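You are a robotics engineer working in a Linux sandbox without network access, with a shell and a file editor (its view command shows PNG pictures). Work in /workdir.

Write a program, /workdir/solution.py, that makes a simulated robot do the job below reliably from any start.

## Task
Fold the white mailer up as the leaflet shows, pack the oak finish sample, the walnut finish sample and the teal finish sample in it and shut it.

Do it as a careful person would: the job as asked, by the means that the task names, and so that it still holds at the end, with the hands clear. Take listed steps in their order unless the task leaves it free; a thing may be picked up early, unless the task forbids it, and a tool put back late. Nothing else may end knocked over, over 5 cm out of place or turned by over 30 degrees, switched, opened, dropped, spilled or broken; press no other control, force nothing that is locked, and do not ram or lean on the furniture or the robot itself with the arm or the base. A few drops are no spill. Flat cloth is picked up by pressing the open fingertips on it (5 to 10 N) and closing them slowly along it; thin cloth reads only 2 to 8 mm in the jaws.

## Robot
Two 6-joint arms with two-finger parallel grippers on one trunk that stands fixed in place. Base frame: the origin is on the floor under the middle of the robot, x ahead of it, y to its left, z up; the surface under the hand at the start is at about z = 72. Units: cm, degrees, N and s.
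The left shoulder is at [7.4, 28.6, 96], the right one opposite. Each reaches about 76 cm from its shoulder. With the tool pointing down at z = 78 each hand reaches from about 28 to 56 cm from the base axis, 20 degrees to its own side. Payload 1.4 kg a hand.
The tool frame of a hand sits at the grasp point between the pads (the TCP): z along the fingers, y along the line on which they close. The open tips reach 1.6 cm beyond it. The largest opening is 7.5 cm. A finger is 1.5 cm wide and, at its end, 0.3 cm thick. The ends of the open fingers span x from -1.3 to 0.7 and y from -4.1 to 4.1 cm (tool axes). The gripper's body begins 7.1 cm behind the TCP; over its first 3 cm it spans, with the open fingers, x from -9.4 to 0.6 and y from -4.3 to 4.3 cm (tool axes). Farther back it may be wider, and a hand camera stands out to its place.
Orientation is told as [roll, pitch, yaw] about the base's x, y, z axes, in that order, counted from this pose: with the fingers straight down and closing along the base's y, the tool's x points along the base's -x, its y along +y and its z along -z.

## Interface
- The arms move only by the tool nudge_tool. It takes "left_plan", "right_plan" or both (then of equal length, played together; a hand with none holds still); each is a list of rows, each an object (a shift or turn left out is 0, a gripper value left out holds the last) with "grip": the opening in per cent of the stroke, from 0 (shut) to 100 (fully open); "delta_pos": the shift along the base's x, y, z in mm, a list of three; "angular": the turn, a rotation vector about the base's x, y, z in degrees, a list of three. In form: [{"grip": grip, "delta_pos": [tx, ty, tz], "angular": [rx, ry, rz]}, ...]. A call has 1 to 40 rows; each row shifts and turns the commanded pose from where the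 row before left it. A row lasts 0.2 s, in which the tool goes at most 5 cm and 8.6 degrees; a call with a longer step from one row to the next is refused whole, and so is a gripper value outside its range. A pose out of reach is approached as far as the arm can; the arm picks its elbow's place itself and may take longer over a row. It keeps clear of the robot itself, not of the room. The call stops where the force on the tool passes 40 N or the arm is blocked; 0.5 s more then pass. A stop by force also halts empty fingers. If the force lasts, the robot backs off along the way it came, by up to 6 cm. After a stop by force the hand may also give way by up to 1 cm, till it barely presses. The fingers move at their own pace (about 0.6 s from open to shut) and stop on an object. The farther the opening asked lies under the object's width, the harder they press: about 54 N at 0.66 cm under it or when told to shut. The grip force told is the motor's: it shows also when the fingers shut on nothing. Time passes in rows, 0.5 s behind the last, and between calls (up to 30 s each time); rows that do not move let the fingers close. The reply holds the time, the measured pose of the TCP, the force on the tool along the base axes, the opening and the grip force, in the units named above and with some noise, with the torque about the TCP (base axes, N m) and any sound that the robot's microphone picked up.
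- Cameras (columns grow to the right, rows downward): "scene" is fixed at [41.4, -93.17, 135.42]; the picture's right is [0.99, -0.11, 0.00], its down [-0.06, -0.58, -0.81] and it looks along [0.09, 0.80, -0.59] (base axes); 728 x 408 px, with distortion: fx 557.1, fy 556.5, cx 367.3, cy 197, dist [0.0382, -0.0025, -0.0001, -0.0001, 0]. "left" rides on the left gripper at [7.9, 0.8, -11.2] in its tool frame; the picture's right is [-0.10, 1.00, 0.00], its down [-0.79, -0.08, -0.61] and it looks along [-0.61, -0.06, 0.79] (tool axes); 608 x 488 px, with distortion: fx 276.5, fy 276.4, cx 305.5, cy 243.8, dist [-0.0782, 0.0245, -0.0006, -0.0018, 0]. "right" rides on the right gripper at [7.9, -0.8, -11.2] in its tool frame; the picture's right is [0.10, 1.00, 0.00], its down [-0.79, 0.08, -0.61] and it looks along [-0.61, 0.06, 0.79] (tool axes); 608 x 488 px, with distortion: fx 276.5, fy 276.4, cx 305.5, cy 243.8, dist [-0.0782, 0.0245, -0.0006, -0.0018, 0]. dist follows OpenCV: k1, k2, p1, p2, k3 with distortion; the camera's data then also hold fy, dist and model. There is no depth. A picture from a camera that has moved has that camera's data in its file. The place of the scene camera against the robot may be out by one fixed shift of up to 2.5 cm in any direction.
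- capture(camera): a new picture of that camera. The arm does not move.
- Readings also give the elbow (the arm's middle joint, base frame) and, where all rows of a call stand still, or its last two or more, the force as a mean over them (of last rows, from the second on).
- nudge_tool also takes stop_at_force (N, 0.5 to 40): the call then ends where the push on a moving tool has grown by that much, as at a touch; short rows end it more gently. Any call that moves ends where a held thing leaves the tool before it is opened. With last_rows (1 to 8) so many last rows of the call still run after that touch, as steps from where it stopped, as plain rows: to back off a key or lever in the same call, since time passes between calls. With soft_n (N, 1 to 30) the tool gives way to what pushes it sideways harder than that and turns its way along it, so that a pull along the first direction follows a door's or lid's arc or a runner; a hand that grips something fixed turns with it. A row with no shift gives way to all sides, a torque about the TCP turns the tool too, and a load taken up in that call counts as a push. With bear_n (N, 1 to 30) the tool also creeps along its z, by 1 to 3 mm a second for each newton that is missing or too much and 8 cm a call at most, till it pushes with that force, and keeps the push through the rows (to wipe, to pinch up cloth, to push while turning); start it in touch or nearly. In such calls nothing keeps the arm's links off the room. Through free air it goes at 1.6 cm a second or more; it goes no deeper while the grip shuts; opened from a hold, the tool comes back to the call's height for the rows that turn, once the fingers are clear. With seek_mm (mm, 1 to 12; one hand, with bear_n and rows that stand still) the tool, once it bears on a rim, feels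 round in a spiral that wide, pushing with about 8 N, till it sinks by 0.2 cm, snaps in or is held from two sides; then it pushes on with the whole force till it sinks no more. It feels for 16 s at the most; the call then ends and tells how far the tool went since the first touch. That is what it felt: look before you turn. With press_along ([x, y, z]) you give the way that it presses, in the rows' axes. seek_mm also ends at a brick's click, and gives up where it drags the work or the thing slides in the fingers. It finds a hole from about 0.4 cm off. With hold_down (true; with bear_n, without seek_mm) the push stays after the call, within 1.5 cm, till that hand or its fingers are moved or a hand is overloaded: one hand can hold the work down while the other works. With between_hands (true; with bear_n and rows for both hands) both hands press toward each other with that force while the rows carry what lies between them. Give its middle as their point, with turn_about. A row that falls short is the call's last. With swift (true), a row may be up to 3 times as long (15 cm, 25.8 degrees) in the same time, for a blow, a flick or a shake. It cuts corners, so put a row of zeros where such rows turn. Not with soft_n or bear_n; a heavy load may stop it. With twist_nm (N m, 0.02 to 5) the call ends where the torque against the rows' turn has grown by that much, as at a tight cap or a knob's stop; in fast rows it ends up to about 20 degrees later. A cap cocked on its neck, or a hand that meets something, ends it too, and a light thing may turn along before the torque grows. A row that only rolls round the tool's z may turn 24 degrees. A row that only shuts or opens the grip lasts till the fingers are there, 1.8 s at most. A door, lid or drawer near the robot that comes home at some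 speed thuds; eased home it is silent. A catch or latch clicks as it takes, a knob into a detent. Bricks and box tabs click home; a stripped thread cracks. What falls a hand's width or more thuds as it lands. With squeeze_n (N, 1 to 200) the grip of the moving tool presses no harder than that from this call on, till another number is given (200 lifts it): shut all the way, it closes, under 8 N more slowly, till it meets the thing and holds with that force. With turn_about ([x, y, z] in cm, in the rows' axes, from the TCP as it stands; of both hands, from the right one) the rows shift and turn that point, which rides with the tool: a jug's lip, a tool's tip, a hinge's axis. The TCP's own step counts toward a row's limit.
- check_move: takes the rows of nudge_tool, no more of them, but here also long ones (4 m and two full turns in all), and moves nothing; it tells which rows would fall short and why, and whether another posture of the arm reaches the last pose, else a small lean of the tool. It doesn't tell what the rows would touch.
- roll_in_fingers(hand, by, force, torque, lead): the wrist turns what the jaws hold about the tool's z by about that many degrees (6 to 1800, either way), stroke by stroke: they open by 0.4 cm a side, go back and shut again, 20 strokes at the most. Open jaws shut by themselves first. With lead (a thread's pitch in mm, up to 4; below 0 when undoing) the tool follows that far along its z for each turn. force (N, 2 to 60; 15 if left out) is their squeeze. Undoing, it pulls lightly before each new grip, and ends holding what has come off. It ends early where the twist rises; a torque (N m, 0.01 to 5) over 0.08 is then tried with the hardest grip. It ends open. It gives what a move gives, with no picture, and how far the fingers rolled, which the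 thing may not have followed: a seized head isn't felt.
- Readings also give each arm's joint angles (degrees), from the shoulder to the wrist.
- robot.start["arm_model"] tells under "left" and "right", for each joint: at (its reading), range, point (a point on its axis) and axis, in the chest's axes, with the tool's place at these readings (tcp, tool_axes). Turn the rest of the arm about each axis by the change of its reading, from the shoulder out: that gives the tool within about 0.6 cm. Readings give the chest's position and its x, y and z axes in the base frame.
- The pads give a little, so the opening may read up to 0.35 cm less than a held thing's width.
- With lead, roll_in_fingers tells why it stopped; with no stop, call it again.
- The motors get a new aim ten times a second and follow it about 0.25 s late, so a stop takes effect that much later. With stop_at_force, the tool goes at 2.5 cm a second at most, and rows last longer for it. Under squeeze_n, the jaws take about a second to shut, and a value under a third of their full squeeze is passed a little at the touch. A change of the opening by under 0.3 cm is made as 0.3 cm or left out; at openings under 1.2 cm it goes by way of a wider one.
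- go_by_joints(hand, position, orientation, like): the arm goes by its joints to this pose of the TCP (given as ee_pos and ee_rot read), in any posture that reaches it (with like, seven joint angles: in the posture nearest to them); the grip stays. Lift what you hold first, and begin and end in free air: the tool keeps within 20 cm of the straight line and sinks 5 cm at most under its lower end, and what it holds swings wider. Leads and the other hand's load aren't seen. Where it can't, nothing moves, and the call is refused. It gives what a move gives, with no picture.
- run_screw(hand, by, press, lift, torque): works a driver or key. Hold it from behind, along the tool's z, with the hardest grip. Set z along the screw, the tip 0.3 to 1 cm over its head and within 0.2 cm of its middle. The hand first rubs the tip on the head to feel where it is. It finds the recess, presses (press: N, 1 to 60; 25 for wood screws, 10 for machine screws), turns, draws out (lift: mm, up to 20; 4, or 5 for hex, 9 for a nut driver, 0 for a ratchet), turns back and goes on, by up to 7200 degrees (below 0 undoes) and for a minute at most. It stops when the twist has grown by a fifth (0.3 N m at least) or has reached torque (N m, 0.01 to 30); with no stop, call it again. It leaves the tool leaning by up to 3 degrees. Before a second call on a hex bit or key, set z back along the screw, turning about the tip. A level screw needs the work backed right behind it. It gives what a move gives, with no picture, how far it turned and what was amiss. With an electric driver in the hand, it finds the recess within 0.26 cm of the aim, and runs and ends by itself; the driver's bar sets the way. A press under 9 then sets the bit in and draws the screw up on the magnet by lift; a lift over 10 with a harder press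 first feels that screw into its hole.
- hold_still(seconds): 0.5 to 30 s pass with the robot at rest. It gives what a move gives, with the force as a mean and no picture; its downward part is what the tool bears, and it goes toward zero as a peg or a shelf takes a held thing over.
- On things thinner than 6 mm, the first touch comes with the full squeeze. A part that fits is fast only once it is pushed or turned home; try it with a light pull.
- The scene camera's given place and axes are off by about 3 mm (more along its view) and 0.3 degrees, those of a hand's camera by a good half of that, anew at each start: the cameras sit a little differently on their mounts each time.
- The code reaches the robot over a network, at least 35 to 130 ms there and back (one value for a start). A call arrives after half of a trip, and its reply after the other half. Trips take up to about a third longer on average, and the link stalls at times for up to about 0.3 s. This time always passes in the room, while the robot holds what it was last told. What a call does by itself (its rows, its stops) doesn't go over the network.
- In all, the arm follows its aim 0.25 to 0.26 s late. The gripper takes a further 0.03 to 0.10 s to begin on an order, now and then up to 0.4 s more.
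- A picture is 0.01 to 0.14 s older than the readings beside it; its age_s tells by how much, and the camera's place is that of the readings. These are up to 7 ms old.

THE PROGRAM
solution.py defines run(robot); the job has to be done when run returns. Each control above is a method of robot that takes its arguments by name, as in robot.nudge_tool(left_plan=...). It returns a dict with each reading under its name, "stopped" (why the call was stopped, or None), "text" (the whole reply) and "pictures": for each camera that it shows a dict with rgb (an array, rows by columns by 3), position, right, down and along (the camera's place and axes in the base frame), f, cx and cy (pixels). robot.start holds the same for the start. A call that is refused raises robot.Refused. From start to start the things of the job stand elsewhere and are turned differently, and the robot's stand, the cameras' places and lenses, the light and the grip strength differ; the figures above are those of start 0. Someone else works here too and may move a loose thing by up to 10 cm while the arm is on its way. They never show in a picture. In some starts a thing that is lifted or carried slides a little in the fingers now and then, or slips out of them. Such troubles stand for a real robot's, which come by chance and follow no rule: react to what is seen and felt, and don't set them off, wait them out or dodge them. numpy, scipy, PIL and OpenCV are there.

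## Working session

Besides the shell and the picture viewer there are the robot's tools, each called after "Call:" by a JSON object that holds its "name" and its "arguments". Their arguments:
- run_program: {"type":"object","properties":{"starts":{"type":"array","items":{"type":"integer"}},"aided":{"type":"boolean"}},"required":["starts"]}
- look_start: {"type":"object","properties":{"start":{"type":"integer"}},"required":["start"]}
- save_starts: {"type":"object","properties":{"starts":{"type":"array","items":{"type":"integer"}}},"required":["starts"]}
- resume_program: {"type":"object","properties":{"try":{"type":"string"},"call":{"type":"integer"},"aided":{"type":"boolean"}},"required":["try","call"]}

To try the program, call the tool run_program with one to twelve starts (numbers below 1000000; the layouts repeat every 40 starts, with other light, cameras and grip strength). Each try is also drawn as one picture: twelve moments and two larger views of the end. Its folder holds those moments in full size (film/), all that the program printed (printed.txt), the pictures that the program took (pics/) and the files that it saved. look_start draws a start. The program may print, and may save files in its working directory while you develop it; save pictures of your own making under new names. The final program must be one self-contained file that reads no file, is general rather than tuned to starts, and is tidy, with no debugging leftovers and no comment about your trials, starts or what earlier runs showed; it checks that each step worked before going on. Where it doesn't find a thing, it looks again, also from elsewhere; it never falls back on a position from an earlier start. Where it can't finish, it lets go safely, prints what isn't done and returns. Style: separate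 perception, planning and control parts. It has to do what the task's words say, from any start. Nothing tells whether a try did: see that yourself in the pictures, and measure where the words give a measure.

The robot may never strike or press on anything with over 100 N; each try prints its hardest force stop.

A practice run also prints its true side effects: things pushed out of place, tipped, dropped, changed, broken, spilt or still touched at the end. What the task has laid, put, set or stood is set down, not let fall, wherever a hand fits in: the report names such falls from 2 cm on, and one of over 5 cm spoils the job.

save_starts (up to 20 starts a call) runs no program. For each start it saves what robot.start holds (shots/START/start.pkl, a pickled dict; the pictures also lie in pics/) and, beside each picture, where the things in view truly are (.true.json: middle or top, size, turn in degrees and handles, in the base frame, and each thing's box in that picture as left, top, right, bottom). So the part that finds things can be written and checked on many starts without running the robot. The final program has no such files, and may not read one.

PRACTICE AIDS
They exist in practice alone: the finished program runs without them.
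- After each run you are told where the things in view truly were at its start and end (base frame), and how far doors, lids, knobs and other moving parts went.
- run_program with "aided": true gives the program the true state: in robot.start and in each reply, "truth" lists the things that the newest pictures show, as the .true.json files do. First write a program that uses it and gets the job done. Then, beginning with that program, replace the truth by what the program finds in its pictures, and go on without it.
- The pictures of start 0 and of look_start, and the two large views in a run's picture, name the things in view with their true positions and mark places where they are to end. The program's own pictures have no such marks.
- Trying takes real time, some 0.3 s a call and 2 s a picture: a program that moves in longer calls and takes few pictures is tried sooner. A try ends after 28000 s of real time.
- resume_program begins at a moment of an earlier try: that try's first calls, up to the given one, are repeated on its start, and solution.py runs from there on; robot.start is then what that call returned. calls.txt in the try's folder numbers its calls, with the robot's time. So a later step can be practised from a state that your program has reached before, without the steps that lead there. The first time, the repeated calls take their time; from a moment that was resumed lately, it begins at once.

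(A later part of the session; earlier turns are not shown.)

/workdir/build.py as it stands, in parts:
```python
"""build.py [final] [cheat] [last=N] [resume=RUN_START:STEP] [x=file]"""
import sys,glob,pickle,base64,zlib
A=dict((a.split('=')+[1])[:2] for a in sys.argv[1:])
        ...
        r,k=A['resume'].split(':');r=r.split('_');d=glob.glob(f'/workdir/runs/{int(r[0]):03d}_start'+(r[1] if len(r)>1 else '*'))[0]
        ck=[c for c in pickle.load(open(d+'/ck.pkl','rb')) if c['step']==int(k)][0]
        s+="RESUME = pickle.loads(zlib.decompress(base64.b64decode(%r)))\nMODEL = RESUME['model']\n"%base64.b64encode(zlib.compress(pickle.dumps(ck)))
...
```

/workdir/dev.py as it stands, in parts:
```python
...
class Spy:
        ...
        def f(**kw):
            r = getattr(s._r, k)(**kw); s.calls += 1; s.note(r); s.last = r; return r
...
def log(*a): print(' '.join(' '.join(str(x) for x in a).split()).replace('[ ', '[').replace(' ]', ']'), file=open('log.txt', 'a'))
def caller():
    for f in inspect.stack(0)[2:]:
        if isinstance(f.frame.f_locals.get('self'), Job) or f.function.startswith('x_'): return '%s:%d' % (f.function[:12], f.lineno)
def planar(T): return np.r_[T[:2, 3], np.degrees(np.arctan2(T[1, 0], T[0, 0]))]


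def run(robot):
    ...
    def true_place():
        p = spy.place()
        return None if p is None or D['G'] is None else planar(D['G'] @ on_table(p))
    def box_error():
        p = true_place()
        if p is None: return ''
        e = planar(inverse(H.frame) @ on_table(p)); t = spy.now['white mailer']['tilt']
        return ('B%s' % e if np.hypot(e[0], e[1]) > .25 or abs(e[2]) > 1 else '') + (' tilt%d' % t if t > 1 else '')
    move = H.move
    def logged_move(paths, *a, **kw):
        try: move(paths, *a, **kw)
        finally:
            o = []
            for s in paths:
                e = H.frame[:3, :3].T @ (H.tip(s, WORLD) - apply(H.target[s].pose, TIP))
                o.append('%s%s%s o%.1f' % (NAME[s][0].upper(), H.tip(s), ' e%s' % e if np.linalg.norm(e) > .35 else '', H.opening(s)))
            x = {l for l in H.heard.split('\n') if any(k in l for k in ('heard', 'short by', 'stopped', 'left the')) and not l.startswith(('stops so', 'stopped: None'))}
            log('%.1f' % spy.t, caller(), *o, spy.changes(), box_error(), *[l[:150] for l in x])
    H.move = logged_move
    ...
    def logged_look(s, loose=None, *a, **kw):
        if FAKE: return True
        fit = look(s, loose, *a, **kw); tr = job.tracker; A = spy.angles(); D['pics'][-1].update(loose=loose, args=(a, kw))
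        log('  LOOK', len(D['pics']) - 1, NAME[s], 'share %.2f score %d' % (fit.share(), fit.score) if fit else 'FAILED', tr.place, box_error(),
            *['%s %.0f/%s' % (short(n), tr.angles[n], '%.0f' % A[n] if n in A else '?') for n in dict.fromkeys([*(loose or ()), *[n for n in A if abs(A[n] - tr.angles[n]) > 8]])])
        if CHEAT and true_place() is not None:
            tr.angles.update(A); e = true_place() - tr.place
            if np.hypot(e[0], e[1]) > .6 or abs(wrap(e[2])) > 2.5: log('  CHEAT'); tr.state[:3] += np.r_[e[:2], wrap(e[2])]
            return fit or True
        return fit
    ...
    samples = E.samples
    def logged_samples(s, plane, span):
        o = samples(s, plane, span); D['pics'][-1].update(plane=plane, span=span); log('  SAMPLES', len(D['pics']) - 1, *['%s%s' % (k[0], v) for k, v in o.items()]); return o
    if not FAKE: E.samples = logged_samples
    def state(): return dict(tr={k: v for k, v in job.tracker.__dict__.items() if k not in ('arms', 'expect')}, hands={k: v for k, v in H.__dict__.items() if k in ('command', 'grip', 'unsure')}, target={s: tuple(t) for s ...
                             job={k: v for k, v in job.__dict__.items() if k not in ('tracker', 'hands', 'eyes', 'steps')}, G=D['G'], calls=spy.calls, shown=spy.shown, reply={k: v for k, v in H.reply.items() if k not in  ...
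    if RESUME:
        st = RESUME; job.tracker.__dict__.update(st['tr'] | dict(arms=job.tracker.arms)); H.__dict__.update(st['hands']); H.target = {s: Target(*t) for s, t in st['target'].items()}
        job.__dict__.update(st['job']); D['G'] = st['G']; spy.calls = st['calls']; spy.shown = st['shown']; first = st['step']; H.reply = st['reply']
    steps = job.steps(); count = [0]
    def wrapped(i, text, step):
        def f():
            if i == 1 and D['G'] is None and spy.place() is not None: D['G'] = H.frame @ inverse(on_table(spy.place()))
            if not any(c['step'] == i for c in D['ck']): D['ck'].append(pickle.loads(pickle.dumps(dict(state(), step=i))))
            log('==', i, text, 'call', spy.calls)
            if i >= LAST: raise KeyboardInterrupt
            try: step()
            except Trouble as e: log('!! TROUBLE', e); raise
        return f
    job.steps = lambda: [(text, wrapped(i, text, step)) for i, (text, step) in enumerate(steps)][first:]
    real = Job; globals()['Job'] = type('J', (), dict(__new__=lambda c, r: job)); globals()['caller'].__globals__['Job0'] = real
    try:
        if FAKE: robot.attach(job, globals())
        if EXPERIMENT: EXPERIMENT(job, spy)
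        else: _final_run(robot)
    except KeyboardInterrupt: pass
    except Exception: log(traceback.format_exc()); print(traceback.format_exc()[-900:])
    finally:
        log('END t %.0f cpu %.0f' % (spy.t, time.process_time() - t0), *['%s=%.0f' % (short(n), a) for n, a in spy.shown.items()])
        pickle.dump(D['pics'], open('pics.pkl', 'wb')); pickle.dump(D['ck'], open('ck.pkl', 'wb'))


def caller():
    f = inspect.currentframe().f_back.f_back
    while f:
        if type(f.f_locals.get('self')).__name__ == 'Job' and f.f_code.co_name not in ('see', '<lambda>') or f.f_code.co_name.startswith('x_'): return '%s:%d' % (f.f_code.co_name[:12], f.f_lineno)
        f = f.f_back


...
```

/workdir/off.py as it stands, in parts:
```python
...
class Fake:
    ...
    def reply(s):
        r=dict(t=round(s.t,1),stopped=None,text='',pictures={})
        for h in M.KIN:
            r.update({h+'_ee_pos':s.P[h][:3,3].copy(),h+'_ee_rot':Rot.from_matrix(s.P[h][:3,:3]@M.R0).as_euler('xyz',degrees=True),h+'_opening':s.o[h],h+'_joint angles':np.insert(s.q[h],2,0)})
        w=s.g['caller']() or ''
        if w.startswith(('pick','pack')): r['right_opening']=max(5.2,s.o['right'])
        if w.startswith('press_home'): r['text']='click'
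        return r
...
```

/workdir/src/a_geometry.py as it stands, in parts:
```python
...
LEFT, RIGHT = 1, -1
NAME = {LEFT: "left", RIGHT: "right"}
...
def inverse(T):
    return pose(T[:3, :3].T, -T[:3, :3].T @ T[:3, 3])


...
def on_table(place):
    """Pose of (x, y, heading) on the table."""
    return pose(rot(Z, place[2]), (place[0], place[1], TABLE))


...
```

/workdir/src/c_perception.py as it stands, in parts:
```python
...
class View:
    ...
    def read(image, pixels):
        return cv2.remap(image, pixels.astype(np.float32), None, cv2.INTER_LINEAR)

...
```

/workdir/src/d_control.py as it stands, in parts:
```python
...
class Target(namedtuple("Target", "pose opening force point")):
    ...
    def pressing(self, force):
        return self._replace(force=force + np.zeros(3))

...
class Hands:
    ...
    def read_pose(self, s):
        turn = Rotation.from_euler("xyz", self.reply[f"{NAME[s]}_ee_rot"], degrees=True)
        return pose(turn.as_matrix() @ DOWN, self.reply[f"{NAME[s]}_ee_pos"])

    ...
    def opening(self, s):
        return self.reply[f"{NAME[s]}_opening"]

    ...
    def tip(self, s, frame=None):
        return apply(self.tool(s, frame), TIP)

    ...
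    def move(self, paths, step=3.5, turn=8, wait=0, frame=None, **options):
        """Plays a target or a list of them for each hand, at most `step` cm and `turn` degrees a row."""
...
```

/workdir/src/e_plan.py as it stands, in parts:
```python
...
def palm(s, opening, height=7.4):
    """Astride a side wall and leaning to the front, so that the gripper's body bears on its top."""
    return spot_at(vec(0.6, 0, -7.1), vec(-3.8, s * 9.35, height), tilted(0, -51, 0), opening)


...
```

```bash
cd /workdir && python - <<'E'
s=open('dev.py').read()
s=s.replace("""            log('%.1f' % spy.t, caller()""","""            D['ck'].append(pickle.loads(pickle.dumps(dict(state(), step=None))))
            log('%.0f#%d' % (spy.t, spy.calls), caller()""")
s=s.replace("first = st['step'];","first = st['step'] or 0;")
s=s.replace("""    def box_error():
        p = true_place()
        if p is None: return ''
        e = planar(inverse(H.frame) @ on_table(p)); t = spy.now['white mailer']['tilt']
        return ('B%s' % e if np.hypot(e[0], e[1]) > .25 or abs(e[2]) > 1 else '') + (' tilt%d' % t if t > 1 else '')""","""    def box_error(always=False):
        p = true_place()
        if p is None: return ''
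        e = planar(inverse(H.frame) @ on_table(p)); t = spy.now['white mailer']['tilt']; d = e - D.get('e', 0 * e)
        if not always and np.hypot(d[0], d[1]) < .25 and abs(d[2]) < 1: return ' tilt%d' % t if t > 1 else ''
        D['e'] = e
        return 'B%s' % e + (' tilt%d' % t if t > 1 else '')""")
s=s.replace("tr.place, box_error(),","tr.place, box_error(True),")
s=s.replace("o.append('%s%s%s o%.1f' % (NAME[s][0].upper(), H.tip(s), ' e%s' % e if np.linalg.norm(e) > .35 else '', H.opening(s)))","o.append('%s%s%s%s' % (NAME[s][0].upper(), H.tip(s), 'e%s' % e if np.linalg.norm(e) > .55 else '', ' o%.1f' % H.opening(s) if H.opening(s) > .05 else ''))")
s=s.replace("return '%s:%d' % (f.f_code.co_name[:12], f.f_lineno)\n        f = f.f_back","return '%s:%d' % (f.f_code.co_name[:9], f.f_lineno)\n        f = f.f_back")
s=s.replace("    except Exception: log(traceback.format_exc()); print(traceback.format_exc()[-900:])","    except Trouble as e: log('!! TROUBLE', e)\n    except Exception: log(traceback.format_exc()); print(traceback.format_exc()[-500:])")
open('dev.py','w').write(s)
s=open('build.py').read()
s=s.replace("if c['step']==int(k)][0]","if (c['calls']==int(k[1:]) if k[0]=='c' else c['step']==int(k))][0]\n        if 'step' in A: ck['step']=int(A['step'])")
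open('build.py','w').write(s)
E
cat > x1.py <<'E'
def x_1(job, spy):
    H = job.hands; s = LEFT; spy.calls = 209; H.reply = spy._r.start
    job.tracker.state[:3] = (39.9, 10.9, 2.5)
    for h in NAME: H.command[h] = H.read_pose(h)
    H.grip = {LEFT: 1.5, RIGHT: 0}
    def ff(): log('   ff', H.reply['left_finger_force'], H.reply['left_force'])
    for o, F, sq in ((1.5, 0, 200), (1.5, 8, 200), (1.5, 16, 200), (1.2, 16, 200), (1.2, 24, 200), (0, 20, 200), (1.2, 20, 200), (0, 20, 200), (1.5, 20, 200), (0, 20, 3)):
        log('-- try', o, F, sq)
        H.move({s: palm(s, o, 7).pressing(-F * Z)}, step=0.7, turn=3, wait=3, squeeze_n=sq); ff()
        if 'click' in H.heard: break
EXPERIMENT = x_1
E
python build.py cheat x=x1 resume=72_21:7; tail -6 runs/075_start21/calls.txt | cut -c1-150
```

```text
resume 072_start21 call 135
208 412.7 s nudge_tool
209 415.9 s nudge_tool
210 418.3 s nudge_tool
211 420.6 s nudge_tool
212 422.6 s nudge_tool
213 424.6 s nudge_tool
```

```bash
cd /workdir && ls && wc -l src/*.py && cat x1.py && cat build.py
```

```text
blank.py
build.py
dev.py
e1.py
e10.py
e11.py
e12.py
e13.py
e14.py
e15.py
e2.py
e3.py
e4.py
e5.py
e6.py
e6b.py
e7.py
e8.py
e9.py
fake.py
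lg.sh
lg2.sh
lg3.sh
lib0.py
lib1.py
mk.sh
model.py
off.py
pb.py
pc.py
pics
res.py
resume.py
runs
shots
solution.py
src
start0
tmp
x1.py
   86 src/a_geometry.py
  172 src/b_models.py
  291 src/c_perception.py
  215 src/d_control.py
   81 src/e_plan.py
  569 src/f_job.py
   10 src/g_run.py
 1424 total
def x_1(job, spy):
    H = job.hands; s = LEFT; spy.calls = 209; H.reply = spy._r.start
    job.tracker.state[:3] = (39.9, 10.9, 2.5)
    for h in NAME: H.command[h] = H.read_pose(h)
    H.grip = {LEFT: 1.5, RIGHT: 0}
    def ff(): log('   ff', H.reply['left_finger_force'], H.reply['left_force'])
    for o, F, sq in ((1.5, 0, 200), (1.5, 8, 200), (1.5, 16, 200), (1.2, 16, 200), (1.2, 24, 200), (0, 20, 200), (1.2, 20, 200), (0, 20, 200), (1.5, 20, 200), (0, 20, 3)):
        log('-- try', o, F, sq)
        H.move({s: palm(s, o, 7).pressing(-F * Z)}, step=0.7, turn=3, wait=3, squeeze_n=sq); ff()
        if 'click' in H.heard: break
EXPERIMENT = x_1
"""build.py [final] [cheat] [last=N] [resume=RUN_START:STEP] [x=file]"""
import sys,glob,pickle,base64,zlib
A=dict((a.split('=')+[1])[:2] for a in sys.argv[1:])
s=''.join(open(f).read() for f in sorted(glob.glob('/workdir/src/[a-z]_*.py')))
if 'final' not in A:
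    s+=open('/workdir/dev.py').read()
    if 'cheat' in A: s+='CHEAT = True\n'
    if 'last' in A: s+=f"LAST = {A['last']}\n"
    if 'x' in A: s+=open('/workdir/'+A['x']+'.py').read()
    if 'resume' in A:
        r,k=A['resume'].split(':');r=r.split('_');d=glob.glob(f'/workdir/runs/{int(r[0]):03d}_start'+(r[1] if len(r)>1 else '*'))[0]
        ck=[c for c in pickle.load(open(d+'/ck.pkl','rb')) if (c['calls']==int(k[1:]) if k[0]=='c' else c['step']==int(k))][0]
        if 'step' in A: ck['step']=int(A['step'])
        s+="RESUME = pickle.loads(zlib.decompress(base64.b64decode(%r)))\nMODEL = RESUME['model']\n"%base64.b64encode(zlib.compress(pickle.dumps(ck)))
        s+='''def _init(self, start):
    self.arms = {s: Arm(MODEL['arm_model'][name], np.array(MODEL['chest position'], float)) for s, name in NAME.items()}
    self.__dict__.update(RESUME['tr'] | dict(arms=self.arms))
Tracker.__init__ = _init
_hinit = Hands.__init__
def _hands(self, robot, tracker):
    robot.start = dict(robot.start, **RESUME['reply']); _hinit(self, robot, tracker)
Hands.__init__ = _hands
'''
        print('resume',d.split('/')[-1],'call',ck['calls'])
open('/workdir/solution.py','w').write(s);compile(s,'s','exec')
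```

```bash
cd /workdir && cat src/d_control.py
```

```text
# ---------------------------------------------------------------- control

DOWN = np.diag([-1.0, 1, -1])
WORLD = np.eye(4)


def tilted(yaw=0, to_x=0, to_y=0):
    """Fingers down and turned by `yaw`; the wrist then leans toward +x and +y."""
    return turned(vec(-to_y, to_x, 0)) @ rot(Z, yaw) @ DOWN


def leaning(angle, way, yaw):
    """The wrist leans by `angle` toward the compass direction `way`, from which `yaw` counts."""
    c, s = cos_sin(way)
    return tilted(way + yaw, angle * c, angle * s)


class Target(namedtuple("Target", "pose opening force point")):
    """Where a tool should truly be, how far open, and with what force it presses on `point`."""

    def moved(self, T):
        return Target(T @ self.pose, self.opening, T[:3, :3] @ self.force, apply(T, self.point))

    def shifted(self, shift):
        return self.moved(pose(p=shift))

    def drawn_back(self, distance):
        return self.shifted(-distance * self.pose[:3, 2])

    def pressing(self, force):
        return self._replace(force=force + np.zeros(3))

    def opened(self, opening):
        return self._replace(opening=opening)


def spot_at(spot, point, attitude, opening=0):
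    """Target that puts a spot of the tool at `point`."""
    return Target(pose(attitude, point - attitude @ spot), opening, np.zeros(3), np.array(point, float))


def tip_at(point, attitude, opening=0, finger=(0, 0, 0)):
    """Target that puts the fingertips at `point`, or the one that lies toward `finger`."""
    return spot_at(TIP + np.sign(attitude[:, 1] @ finger) * opening / 2 * Y, point, attitude, opening)


class Hands:
    """Moves the tools to true poses, given in the mailer's frame unless another is named."""

    def __init__(self, robot, tracker):
        self.robot, self.tracker, self.reply = robot, tracker, robot.start
        self.command = {s: self.read_pose(s) for s in NAME}
        self.grip = {s: self.opening(s) for s in NAME}
        self.target = {s: self.stance(s, WORLD) for s in NAME}
        self.unsure = set(NAME)
        self.heard = ""

    @property
    def frame(self):
        return on_table(self.tracker.place)

    def read_pose(self, s):
        turn = Rotation.from_euler("xyz", self.reply[f"{NAME[s]}_ee_rot"], degrees=True)
        return pose(turn.as_matrix() @ DOWN, self.reply[f"{NAME[s]}_ee_pos"])

    def read_joints(self, s):
        return np.array(self.reply[f"{NAME[s]}_joint angles"], float)[Arm.JOINTS]

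    def opening(self, s):
        return self.reply[f"{NAME[s]}_opening"]

    def flex(self, s):
        """How far the load bends each joint behind its motor."""
        arm, joints = self.tracker.arms[s], self.read_joints(s)
        return -arm.FLEX * arm.STIFFNESS * np.radians(arm.solve(self.command[s], joints) - joints)

    def tool(self, s, frame=None):
        """Where the tool truly is."""
        arm, joints = self.tracker.arms[s], self.read_joints(s)
        true = arm.true_tool(joints + arm.sag(joints) + self.flex(s), self.tracker.error(s))
        return inverse(self.frame if frame is None else frame) @ true

    def tip(self, s, frame=None):
        return apply(self.tool(s, frame), TIP)

    def stance(self, s, frame=None):
        """A target at which the tool stays where it is, without a load."""
        tool = self.tool(s, frame)
        return Target(tool, self.grip[s], np.zeros(3), tool[:3, 3])

    def aimed(self, s):
        """The tool's last target."""
        return self.target[s].moved(inverse(self.frame))

    def move(self, paths, step=3.5, turn=8, wait=0, frame=None, **options):
        """Plays a target or a list of them for each hand, at most `step` cm and `turn` degrees a row."""
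        frame = self.frame if frame is None else frame
        paths = {s: [target.moved(frame) for target in (path if isinstance(path, list) else [path])]
                 for s, path in paths.items()}
        self.target.update({s: path[-1] for s, path in paths.items()})
        self.heard = ""
        for _ in range(3):
            if self.play(self.rows(paths, step, turn, wait), options):
                return
            paths = {s: [target] for s, target in self.target.items()}
        raise Trouble("a move was cut short again and again")

    def rows(self, paths, step, turn, wait):
        rows, joints = {s: [] for s in paths}, {s: self.read_joints(s) for s in paths}
        for i in range(max(map(len, paths.values()))):
            legs = {}
            for s, path in paths.items():
                goal, opening, force, point = path[min(i, len(path) - 1)]
                command, joints[s] = self.tracker.arms[s].aim(goal, force, point, joints[s], self.tracker.error(s))
                legs[s] = (command[:3, 3] - self.command[s][:3, 3],
                           turn_vector(command[:3, :3] @ self.command[s][:3, :3].T), self.grip[s], opening)
                self.command[s], self.grip[s] = command, opening
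            count = int(np.ceil(max(max(np.linalg.norm(shift) / step, np.linalg.norm(spin) / turn, 1)
                                    for shift, spin, _, _ in legs.values())))
            for s, (shift, spin, before, after) in legs.items():
                notches = max(1, min(count, int(abs(after - before) / 0.4)))
                grips = before + (after - before) * np.ceil(np.arange(1, count + 1) * notches / count) / notches
                rows[s] += [{"delta_pos": (shift * 10 / count).tolist(), "angular": (spin / count).tolist(),
                             "grip": float(np.clip(grip / 0.075, 0, 100))} for grip in grips]
        return {s: plan + [{"delta_pos": [0, 0, 0]}] * wait for s, plan in rows.items()}

    def play(self, rows, options):
        """Returns False if the call ended only because something left the jaws."""
        for first in range(0, max(map(len, rows.values())), 40):
            plans = {f"{NAME[s]}_plan": plan[first:first + 40] for s, plan in rows.items()}
            self.reply = self.robot.nudge_tool(**plans, **options)
            text, stopped = self.reply["text"], self.reply["stopped"]
            self.heard += text
            if stopped or "short by" in text:
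                for s in NAME if stopped else rows:
                    self.command[s] = self.read_pose(s)
                    self.unsure.add(s)
                if "left the tool" in text:
                    return False
                raise Trouble(stopped or "a pose was out of reach")
        return True

    def settle(self, s):
        """At rest in free air a tool reads its command, which a stop leaves uncertain."""
        if s in self.unsure and np.linalg.norm((self.read_pose(s) - self.command[s])[:3, 3]) > 0.35:
            self.command[s] = self.read_pose(s)
        self.unsure.discard(s)

    def dwell(self, seconds):
        self.reply = self.robot.hold_still(seconds=seconds)

    def press(self, s, target, force):
        """Comes down gently on a spot and bears on it."""
        self.move({s: [target.shifted(6 * Z), target.shifted(1.5 * Z)]})
        self.move({s: [target, target.pressing(-force * Z)]}, step=0.7)

    def swing(self, s, arc, start, end, target_at, forces, stride, behind=0.4, step=1.5):
        """Pushes a flap round its crease, with a force between `forces` that follows how far
        the fingertip has got. Returns the angle reached."""
        angle, force, outward = start, forces[0], 0
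        for _ in range(16):
            goal = min(angle + stride, end)
            push = force * arc.normal((angle + goal) / 2)
            self.move({s: target_at(goal).shifted(outward * arc.along(goal)).pressing(push)}, step=step)
            reached, radius = arc.polar(self.tip(s), behind)
            stalled = force >= forces[1] and reached < angle + 2
            force = np.clip(force + 1.2 * np.radians(goal - reached) * radius, 0, forces[1])
            outward = np.clip(outward + 0.6 * (arc.polar(target_at(reached).point)[1] - radius), -1.5, 1.5)
            angle = reached
            if angle >= end - 3 or stalled:
                break
        return angle


class Eyes:
    """Takes pictures with the hand cameras and keeps the tracker up to date."""

    def __init__(self, robot, tracker, hands):
        self.robot, self.tracker, self.hands = robot, tracker, hands

    def picture(self, s):
        """A view without the hands in it, the arm's joints and the camera's pose."""
        view = View(self.robot.capture(camera=NAME[s])["pictures"][NAME[s]])
        joints = self.tracker.joints_of(s, view, self.hands.read_joints(s)) + self.hands.flex(s)
        camera = self.tracker.camera(s, joints, self.tracker.error(s))
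        for hand in NAME:
            tool = self.hands.tool(hand, camera)
            for shape in hand_shapes(self.hands.opening(hand)):
                view.hide(apply(tool, shape))
        return view, joints, camera

    def look(self, s, loose=None, shift=12, turn=30):
        """Finds the mailer near where it is thought to be, else within `shift` and `turn`."""
        tracker, loose = self.tracker, loose or {}
        view, joints, camera = self.picture(s)
        best = tracker.fit(s, view, joints, tracker.place, tracker.angles, loose)
        if not best or best.share() < 0.7:
            covariance = tracker.covariance.copy()
            tracker.expect(tracker.place, shift, turn)
            for place in tracker.search(view, camera, shift, turn)[:3]:
                fit = tracker.fit(s, view, joints, place, tracker.angles, loose)
                if fit and (not best or fit.score > best.score + 15):
                    best = fit
            tracker.covariance = covariance
        if not best or best.share() < 0.6 or best.score < 25:
            return None
        tracker.accept(best)
        return best

    def samples(self, s, plane, span):
        """The samples whose tops lie in a plane of the robot's frame."""
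        view, _, camera = self.picture(s)
        return find_samples(view, inverse(camera) @ plane, span)
```

```bash
cd /workdir && cat src/e_plan.py src/g_run.py && sed -n 1,330p src/f_job.py
```

```text
# ---------------------------------------------------------------- planning

ramp = np.interp


class Arc(namedtuple("Arc", "centre out up")):
    """The circle on which a flap turns: it points along `out` when flat, along `up` at 90 degrees."""

    def along(self, angle):
        c, s = cos_sin(angle)
        return c * self.out + s * self.up

    def normal(self, angle):
        return self.along(angle + 90)

    def point(self, angle, radius, behind=0):
        return self.centre + radius * self.along(angle) - behind * self.normal(angle)

    def polar(self, point, behind=0):
        out, up = (point - self.centre) @ self.out, (point - self.centre) @ self.up
        radius = np.hypot(out, up)
        return wrap(np.degrees(np.arctan2(up, out) + behind / radius) - 100) + 100, radius


def front_wall_arc(y):
    return Arc(vec(-5.65, y, 0.15), -X, Z)


def back_wall_arc(y):
    return Arc(vec(5.65, y, 0.15), X, Z)


def footprint(angles):
    """Points of the mailer's outline that are low enough to meet the sample board."""
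    poses = panel_poses(angles)
    points = np.vstack([apply(poses[name], panel.rim[::6, :3]) for name, panel in PANELS.items()])
    return points[points[:, 2] < 3.5]


def room(points, places, samples):
    """Least distance between points of the mailer, at any of these places, and the sample board."""
    points = np.vstack([apply(on_table(place), points) for place in places])
    gaps = [np.linalg.norm(np.maximum(abs(apply(inverse(on_table(sample)), points))[:, :2] - SAMPLE[:2] / 2, 0),
                           axis=1).min() for sample in samples]
    return min(gaps) - 2.4


def best_site(wish, room_at):
    """The spot nearest to `wish` that leaves room enough."""
    spots = [vec(x, y) for x in np.arange(-3, 3.1, 1.5) for y in np.arange(0, 26, 1.0)]
    spots.sort(key=lambda spot: np.hypot(1.5 * spot[0], spot[1]))
    return next((wish + spot for spot in spots if room_at(wish + spot) > 1), None)


def plan_stroke(place, goal, samples):
    """Where one two-handed stroke should take the flat blank on its way to `goal`."""
    points = footprint({name: 0 for name in PANELS})
    rest = wrap(goal[2] - place[2] + 60) - 60
    heading = place[2] + rest / np.ceil(abs(rest) / 66 + 1e-6)
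    if abs(place[0] - goal[0]) < 6.5 and abs(place[1] - goal[1] - 4) < 13:
        site = best_site(goal[:2], lambda xy: room(points, np.linspace(place, (*xy, heading), 8)[1:], samples))
        if site is not None and site[1] < max(place[1], goal[1]) + 12:
            return np.r_[site, heading]
    site = best_site(goal[:2], lambda xy: room(points, np.linspace((*xy, place[2]), (*xy, heading), 6), samples))
    return np.r_[goal[:2] if site is None else site, place[2]]


def level_hand(s, swing, lean=65):
    """Lying nearly level, from the side and by `swing` from the front."""
    return rot(Z, s * swing) @ tilted(0, 0, s * lean)


def palm(s, opening, height=7.4):
    """Astride a side wall and leaning to the front, so that the gripper's body bears on its top."""
    return spot_at(vec(0.6, 0, -7.1), vec(-3.8, s * 9.35, height), tilted(0, -51, 0), opening)


def overview(s):
    return tip_at(vec(-7, s * 12, 19), tilted(-s * 15, -3, s * 10), 7.5)


def run(robot):
    job = Job(robot)
    steps = job.steps()
    for i, (_, step) in enumerate(steps):
        try:
            step()
        except Trouble as trouble:
            print(f"Stopped, as {trouble}. Not done: {', '.join(text for text, _ in steps[i:])}.")
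            return
    print("The mailer is folded, packed and shut.")
class Job:
    """The steps of the job. Each ends by looking whether it worked, and may be begun anew."""

    def __init__(self, robot):
        self.tracker = Tracker(robot.start)
        self.hands = Hands(robot, self.tracker)
        self.eyes = Eyes(robot, self.tracker, self.hands)
        self.samples = {}
        self.packed = []
        self.holder = None

    # ---- looking

    def see(self, s, viewpoints=(), frame=None, **options):
        """Looks at the mailer from where the hand is or from each viewpoint, till it is found."""
        for viewpoint in viewpoints or [None]:
            if viewpoint:
                self.hands.move({s: viewpoint}, wait=1, frame=frame)
                self.hands.settle(s)
            fit = self.eyes.look(s, **options)
            if fit:
                return fit
        raise Trouble("the mailer was not found")

    def folded(self, angles, shift=0.4, turn=2):
        """Notes what the last moves should have done."""
        self.tracker.expect(self.tracker.place, shift, turn)
        self.tracker.angles.update(angles)

    def require(self, name, least):
        if self.tracker.angles[name] < least:
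            raise Trouble(f"the {name} is not folded far enough")

    def survey(self):
        """Finds the blank and the samples; the varied views also tell the arms' errors."""
        hands, tracker = self.hands, self.tracker
        tracker.expect(np.r_[apply(hands.tool(LEFT, WORLD), (-13, 8, 0))[:2], 0], 3, 10)
        try:
            self.see(LEFT, shift=26, turn=180)
        except Trouble:
            self.see(LEFT, [tip_at(vec(30, y, 102), tilted(), 7.5) for y in (12, 28, 42)], WORLD, shift=30, turn=180)
        middle = on_table(np.r_[np.clip(tracker.place[:2], (38, 5), (45, 20)), 0])
        for x, y, z, yaw, to_x, to_y in ((-8, 10, 20, 0, 0, 8), (-6, 13, 14, 10, 0, 42),
                                         (-2, 14, 19, -65, 0, 15), (-9, 11, 21, -10, -15, 0)):
            hands.move({s: tip_at(vec(x, s * y, z), tilted(s * yaw, to_x, s * to_y), 7.5) for s in NAME},
                       wait=1, frame=middle)
            for s in NAME:
                hands.settle(s)
                self.eyes.look(s)
        self.find_samples(SAMPLES)

    def find_samples(self, names):
        """Looks over the table's right part till these samples are found."""
        plane, missing = pose(p=(42, -18, TABLE + BOARD + SAMPLE[2])), set(names)
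        for x, y, yaw in ((33, -20, 0), (33, -10, 0), (33, -30, 0), (27, -22, 0), (40, -28, 40), (38, -14, -25)):
            self.hands.move({RIGHT: tip_at(vec(x, y, 95), tilted(yaw), 7.5)}, wait=1, frame=WORLD)
            self.hands.settle(RIGHT)
            for name, place in self.eyes.samples(RIGHT, plane, 32).items():
                self.samples[name] = place + (*plane[:2, 3], 0)
                missing.discard(name)
            if not missing:
                return
        raise Trouble(f"the {' and the '.join(sorted(missing))} sample was not found")

    # ---- the flat blank

    def turn_blank(self):
        """Slides the blank so that its front wall faces the right arm and its lid the left."""
        for _ in range(7):
            place = self.tracker.place
            end = plan_stroke(place, vec(41, 11, 80), self.samples.values())
            if abs(wrap(place[2] - 80)) < 7 and np.linalg.norm(end[:2] - place[:2]) < 2.2:
                return
            self.stroke(place, end)
        raise Trouble("the blank does not follow the fingers")

    def stroke(self, start, end):
        """Drags the blank with a fingertip of each hand."""
        hands, load = self.hands, 4.5
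        offset = np.clip(vec(41, 14) - start[:2], -4, 4) * (abs(end[2] - start[2]) < 1)
        spots = {s: [np.r_[place[:2] + offset, TABLE + CARD]
                     + rot(Z, place[2] - (start[2] + end[2]) / 2) @ Y * s * (10.5 - 0.4 * np.linalg.norm(offset))
                     for place in np.linspace(start, end, 9)] for s in NAME}
        paths = {s: [tip_at(spot, tilted(0, 0, s * 12)) for spot in spots[s]] for s in NAME}
        pulls = {s: [load * (0.4 * unit(way) - Z) for way in np.gradient(spots[s], axis=0) + 1e-6] for s in NAME}
        hands.move({s: [paths[s][0].shifted(z * Z) for z in (8, 1.5)] for s in NAME}, frame=WORLD)
        hands.move({s: [paths[s][0], paths[s][0].pressing(-load * Z)] for s in NAME}, step=0.8, frame=WORLD)
        hands.move({s: [target.pressing(pull) for target, pull in zip(paths[s], pulls[s])] for s in NAME},
                   step=2, wait=1, frame=WORLD)
        for _ in range(3):
            lags = {s: (spots[s][-1] - hands.tip(s, WORLD)) * (1, 1, 0) for s in NAME}
            if max(map(np.linalg.norm, lags.values())) < 0.5:
                break
            hands.move({s: hands.target[s].shifted(1.2 * lags[s]) for s in NAME}, step=1, wait=1, frame=WORLD)
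        hands.move({s: [paths[s][-1].pressing(-load * Z), paths[s][-1].shifted(1.5 * Z)] for s in NAME},
                   step=2.5, frame=WORLD)
        self.tracker.expect(end, 1.5, 5)
        self.see_blank()

    def see_blank(self):
        middle = on_table(np.r_[np.clip(self.tracker.place[:2], (36, 5), (45, 20)), 0])
        self.hands.move({s: overview(s) for s in NAME}, wait=1, frame=middle)
        if not [s for s in NAME if self.eyes.look(s)]:
            self.see(LEFT, [overview(LEFT).shifted((-3, y, 8)) for y in (0, 12)], middle, shift=25, turn=180)

    # ---- front and back wall

    def stand_back_wall(self):
        """The back wall is held down while the rest of the blank is turned over it; tipped
        back, the blank is left with its back wall standing and its front wall raised a little."""
        hands, arc = self.hands, Arc(vec(5.65, -3.5, 0.15), -X, Z)

        def left(point, lean):
            return tip_at(point, leaning(lean, ramp(lean, (15, 50), (-4, 5)), -90))

        def right(point, lean):
            return tip_at(point, leaning(lean, 170, 90))

        def under(a):
            point = arc.point(a, ramp(a, (5, 30, 80, 120), (16.3, 15.7, 11.6, 10.3)), 0.4)
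            return right(np.maximum(point, (-99, -99, 0.9)), ramp(a, (5, 60, 100, 140), (42, 50, 45, 40)))

        def inside(a):
            point = arc.point(a, ramp(a, (0, 50, 90), (4.65, 11, 13)), -0.15) * (1, 0, 1)
            return left(point, ramp(a, (0, 40, 90), (22, 25, 50)))

        hold = left(vec(10.3, 0, 0.45), 55)
        hands.move({LEFT: hold.shifted(8 * Z), RIGHT: self.pad(arc.point(0, 19) + 7 * Z)})
        hands.press(LEFT, hold, 12)
        self.lift_edge(arc)
        hands.move({RIGHT: [right(vec(-14, -3.5, 14), 10), right(vec(-15, -3.5, 3), 35),
                            right(vec(-13.5, -3.5, 0.7), 42), right(vec(-10.7, -3.5, 0.9), 42)]}, step=2.5)
        hands.move({RIGHT: [under(a) for a in range(8, 80, 7)]}, step=2.5)
        hands.swing(RIGHT, arc, 76, 134, under, (3, 5), 12, step=2.5)
        hands.dwell(6)
        hands.move({RIGHT: [under(a) for a in range(124, 66, -7)]}, step=2.5)
        hands.move({LEFT: [hold, left(vec(10.5, 0, 4), 55), inside(90)]}, step=2)
        angles = range(75, 0, -7)
        hands.move({LEFT: [inside(a) for a in angles], RIGHT: [under(max(a - 9, 0)) for a in angles]}, step=1.5)
        hold = left(vec(1, 0, 0.35), 22)
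        hands.move({LEFT: [hold, hold.pressing(-18 * Z)]}, step=0.7)
        self.folded({"back wall": 63, "front wall": 10}, 1, 3)

    @staticmethod
    def pad(point):
        return tip_at(point, tilted(-103, -9, 5), 7.5, -X)

    def lift_edge(self, arc):
        """Pushes a pad against the blank's front edge and takes the edge up by friction."""
        hands, length, top = self.hands, 17.78, 42
        hold = hands.aimed(LEFT)
        for force in (7.5, 6.5, 8.5, 7, 6, 8):
            def edge(a, push=force):
                return self.pad(arc.point(a, length) - 0.15 * Z).pressing(arc.normal(a) - push * arc.along(a))

            beside = self.pad(arc.point(0, length + 1.3) - 0.15 * Z)
            hands.move({RIGHT: [beside.shifted(3.5 * Z), beside.shifted(1.3 * Z)]})
            hands.move({RIGHT: beside.shifted(-0.7 * Z)}, step=0.7)
            hands.move({RIGHT: edge(0).pressing(force * X - 5 * Z), LEFT: hold.pressing(hold.force - 0.2 * force * X)},
                       step=1)
            hands.move({RIGHT: [edge(a) for a in np.arange(6.4, top + 1, 4.5)]}, step=1.5)
            finger = apply(hands.tool(RIGHT), apply(inverse(beside.pose), beside.point))
            hands.move({RIGHT: edge(top, -3), LEFT: hold}, step=1.5)
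            if arc.polar(finger)[1] > length - 1.3:
                return
            hands.move({RIGHT: beside.shifted(12 * Z)})
        raise Trouble("the blank's edge does not come up")

    def fold_front_wall(self):
        hands, arc = self.hands, front_wall_arc(-3.5)

        def push(a):
            attitude = leaning(ramp(a, (30, 60, 110, 140), (42, 30, 32, 38)), 170, 90)
            return tip_at(arc.point(a, ramp(a, (30, 140), (5.2, 4.7)), 0.4), attitude)

        self.eyes.look(RIGHT, {"back wall": 8, "front wall": 5})
        self.eyes.look(LEFT, {"back wall": 8, "front wall": 5})
        hands.swing(RIGHT, arc, 20, 148, push, (5.5, 8.5), 16)
        hands.dwell(15)
        hands.move({RIGHT: [push(a) for a in range(140, 69, -10)]
                    + [tip_at(vec(-11, -3.5, 6), leaning(35, 170, 90)), self.front_view()]}, step=2.5, wait=1)
        self.folded({"front wall": 83})
        self.see(RIGHT, loose={"back wall": 8, "front wall": 8})
        self.require("front wall", 74)

    @staticmethod
    def front_view():
        return tip_at(vec(-15, -2, 17), tilted(-20, -10, 0), 7.5)

    def fold_back_wall(self):
        """The right hand stops the mailer at the foot of its front wall."""
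        hands, arc = self.hands, back_wall_arc(0)

        def push(a):
            return tip_at(arc.point(a, 7.2, 0.4), leaning(ramp(a, (60, 140), (55, 25)), 5, -90))

        stop = tip_at(vec(-6.2, 0, 0.7), leaning(50, 170, 90))
        hands.move({RIGHT: [stop.shifted((-5, 0, 4)), stop.shifted((-2.3, 0, 0.3))]})
        hands.move({RIGHT: stop}, step=1.5)
        hold = hands.aimed(LEFT).pressing(0)
        hands.move({LEFT: [hold, hold.shifted((1, 0, 3)), hold.shifted((3, 0, 12))]}, step=2.5)
        hands.move({LEFT: [tip_at(vec(8, 0, 24), tilted(-80, 15, 22)), tip_at(vec(21, 0, 24), tilted(-80, 25, 25)),
                           tip_at(vec(20, 0, 14), tilted(-82, 42, 15)), tip_at(vec(14, 0, 7.5), leaning(55, 5, -90))]},
                   step=4.5)
        hands.swing(LEFT, arc, 58, 148, push, (2.5, 5), 16)
        hands.dwell(20)
        hands.move({LEFT: [push(a) for a in range(140, 65, -10)] + [tip_at(vec(13, 0, 8), leaning(45, 5, -90))]},
                   step=2.5)
        hands.move({RIGHT: [stop.shifted((-3, 0, 1.3)), self.front_view()]}, step=2.5, wait=1)
        self.folded({"back wall": 81}, 0.8, 3)
        self.see(RIGHT, loose={"back wall": 8, "front wall": 3, "lid": 2})
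        self.require("back wall", 72)

    # ---- holding and carrying

    def hold_front_wall(self):
        """The left hand takes the front wall, turns the mailer to face the robot and holds it down."""
        hands, lean = self.hands, self.tracker.angles["front wall"] - 90
        hands.move({RIGHT: tip_at(vec(32, -24, 94), tilted(), 7.5)}, frame=WORLD)
        hands.move({LEFT: [tip_at(vec(16, 0, 26), tilted(-80, 20, 25)), tip_at(vec(-2, 0, 26), tilted(-85, 0, 25)),
                           tip_at(vec(-7, 8, 17), tilted(-90, -6, 22), 5)]})
        upright = tip_at(vec(-5.65, 5, 3.7), tilted(-90, 0, 25))
        grip = upright.moved(about(front_wall_arc(5).centre, rot(Y, lean)))
        hands.move({LEFT: [grip.drawn_back(5).opened(5), grip.opened(5)]}, step=2.5)
        hands.move({LEFT: grip}, wait=3, squeeze_n=25)
        self.holder = LEFT
        points = np.vstack([footprint(self.tracker.angles), block((-2, 2), [-26.5], [0])])
        site = best_site(vec(39.5, 11), lambda xy: room(points, [(*xy, h) for h in (0, 15, 30)], self.samples.values()))
        self.carry(LEFT, upright, np.r_[site, 0])
        hands.move({LEFT: upright.moved(about(front_wall_arc(5).centre, rot(Y, 3))).pressing(-12 * Z)}, step=1)
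        self.folded({"front wall": 88, "back wall": 78}, 1, 4)
        self.see(RIGHT, [overview(RIGHT)], loose={"back wall": 6, "front wall": 3, "lid": 2})

    def carry(self, s, grip, end):
        """Slides the mailer to another place by a wall that the hand holds."""
        start = self.tracker.place
        places = [start + (end - start) * vec(min(1, 1.5 * t), min(1, 1.5 * t), t) for t in np.linspace(0, 1, 13)]
        self.hands.move({s: [grip.pressing(-1.5 * Z).moved(on_table(place)) for place in places]},
                        step=1.5, turn=5, wait=2, frame=WORLD)
        self.tracker.expect(end, 0.5, 2)

    def let_go(self, s):
        """Takes the load off a hand that holds a wall, opens it and lifts it off."""
        hands = self.hands
        here = hands.stance(s)
        hands.move({s: here}, step=1, turn=3, wait=1)
        hands.move({s: here.opened(3)}, wait=2, squeeze_n=200)
        hands.move({s: here.opened(3).drawn_back(3).shifted(3 * Z)}, step=2.5)
        if self.holder == s:
            self.holder = None

    # ---- side walls

    def fold_ear(self, s, end):
        """Swings an ear in beyond square; `end` is 1 for the back wall's, -1 for the front wall's."""
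        hands, back = self.hands, end > 0
        name = f"{NAME[s]} {'back' if back else 'front'} ear"
        wall = self.tracker.angles["back wall" if back else "front wall"]
        arc = Arc(vec(end * (5.65 + 2.5 * cos_sin(wall)[0]), s * 9.49, 0), s * Y, -end * X)

        def push(a, behind=0.8):
            if back:
                attitude = leaning(57, s * ramp(a, (0, 45, 90, 140), (85, 92, 112, 128)), -s * 90)
                return tip_at(arc.point(a, 4, behind) + ramp(a, (30, 100), (1.5, 3.1)) * Z, attitude)
            return tip_at(arc.point(a, 4, behind) + 2.8 * Z, tilted(-s * 75, -10, s * 37))

        start = push(0, 2.2)
        hands.move({s: [start.shifted((-2, s * 6, 6)), start.shifted((0, s * 4.5, 1.5)), start]})
        hands.swing(s, arc, 0, 143 if back else 150, push, (1.2, 3), 25, behind=0.8)
        hands.dwell(4)
        hands.move({s: [tip_at(arc.point(a, 4, 0.9) + 3.1 * Z, push(max(a, 90)).pose[:3, :3]) for a in (125, 100, 75, 60)]
                    + [tip_at(vec(0, s * 18, 9), push(90).pose[:3, :3])]}, step=2.5)
        self.folded({name: 80})

    def fold_ears(self, s):
        for end in (1, -1):
            self.fold_ear(s, end)
        if s == RIGHT:
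            self.right_back_wall()
        ears = [f"{NAME[s]} {end} ear" for end in ("front", "back")]
        self.see(s, [overview(s)], loose={ears[0]: 10, ears[1]: 10, "back wall": 5, "lid": 2, f"{NAME[s]} wing": 3})
        for ear in ears:
            self.require(ear, 65)

    def right_back_wall(self):
        """Pushes the back wall, which the ear's swing has tipped back, upright by the lid's wing."""
        def wing(a, y=11.3):
            return tip_at(back_wall_arc(-y).point(a, 10.4, 1.1), leaning(48, -103, 90))

        self.hands.move({RIGHT: [tip_at(vec(3, -19, 11), leaning(48, -103, 90)), wing(52, 18), wing(52)]})
        self.hands.move({RIGHT: [wing(a) for a in (64, 75, 86, 100)]}, step=2, wait=2)
        self.hands.move({RIGHT: [wing(76), wing(76, 18), tip_at(vec(0, -20, 13), tilted(0, 0, -35))]}, step=2.5)
        self.folded({"back wall": 82, "right wing": 2})

    def roll_side_wall(self, s):
        """Raises the side flap, rolls it over the ears and pinches it down inside."""
        hands, out = self.hands, s * Y
        arc, crown = Arc(vec(0, s * 9.83, 0.15), out, Z), Arc(vec(0, s * 9.5, 6.65), Z, -out)
        held = hands.aimed(-s)
        raised = held.moved(about(-9.83 * out, rot(X, s * 12))).pressing(-2 * Z)
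        low = tilted(0, 0, s * 42)

        def under(a):
            attitude = tilted(0, -ramp(a, (30, 90), (0, 26)), s * ramp(a, (8, 50, 90), (42, 48, 30)))
            return tip_at(arc.point(a, ramp(a, (8, 60), (11.2, 10.8)), 0.4), attitude)

        hands.move({s: [tip_at(vec(0, s * 26, 9), tilted(0, 0, s * 38)), tip_at(vec(0, s * 25.5, 3), low)]})
        hands.move({-s: [held.pressing(-2 * Z), raised], s: tip_at(vec(0, s * 25.5, 0.8), low)}, step=1.5, turn=3, wait=1)
        hands.move({s: tip_at(vec(0, s * 21, 0.8), low)}, step=2)
        hands.move({-s: [held.pressing(-2 * Z), held]}, step=1.2, turn=3, wait=1)
        hands.move({s: [under(a) for a in range(10, 91, 10)]}, step=2.5)
        for a, opening, force in ((20, 3, 2), (45, 5, 3), (70, 6.5, 3), (95, 6.5, 3)):
            target = tip_at(crown.point(a, 4.3, 0.4), tilted(0, -32, s * ramp(a, (0, 80), (30, 0))), opening, -out)
            hands.move({s: target.pressing(force * crown.normal(a))}, step=1.5)
        for y, z, opening, force in ((5.6, 5, 5.5, 3), (6.5, 3.6, 4.2, 2), (7.8, 2.8, 2.6, 1)):
            hands.move({s: tip_at(vec(0.3, s * y, z), tilted(0, -33, 0), opening, -out).pressing(-force * Z)}, step=1)
        pinch = tip_at(vec(0.5, s * 9.4, 1.7), tilted(0, -33, 0))
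        hands.move({s: pinch.shifted(-0.7 * out).opened(3.2)}, step=1, wait=1)
        hands.move({s: pinch}, step=1, wait=5, squeeze_n=200)
        hands.move({s: [pinch.opened(1.5)] * 3 + [palm(s, 1.5, 8.3)]}, step=1, turn=4, wait=1)
        self.folded({f"{NAME[s]} {name}": angle for name, angle in (
            ("outer wall", 90), ("wall top", 70), ("inner wall", 108), ("front ear", 90), ("back ear", 90))})

    def press_home(self, s):
        """Presses on the side wall's top till its tabs click into the base."""
        hands = self.hands
        for force in (8, 15, 21, 26):
            hands.move({s: palm(s, 0).pressing(-force * Z)}, step=0.7, turn=3, wait=3, squeeze_n=4)
            if "click" in hands.heard:
                hands.move({s: palm(s, 0).pressing(-max(force, 16) * Z)}, step=0.7, turn=3, wait=2)
```

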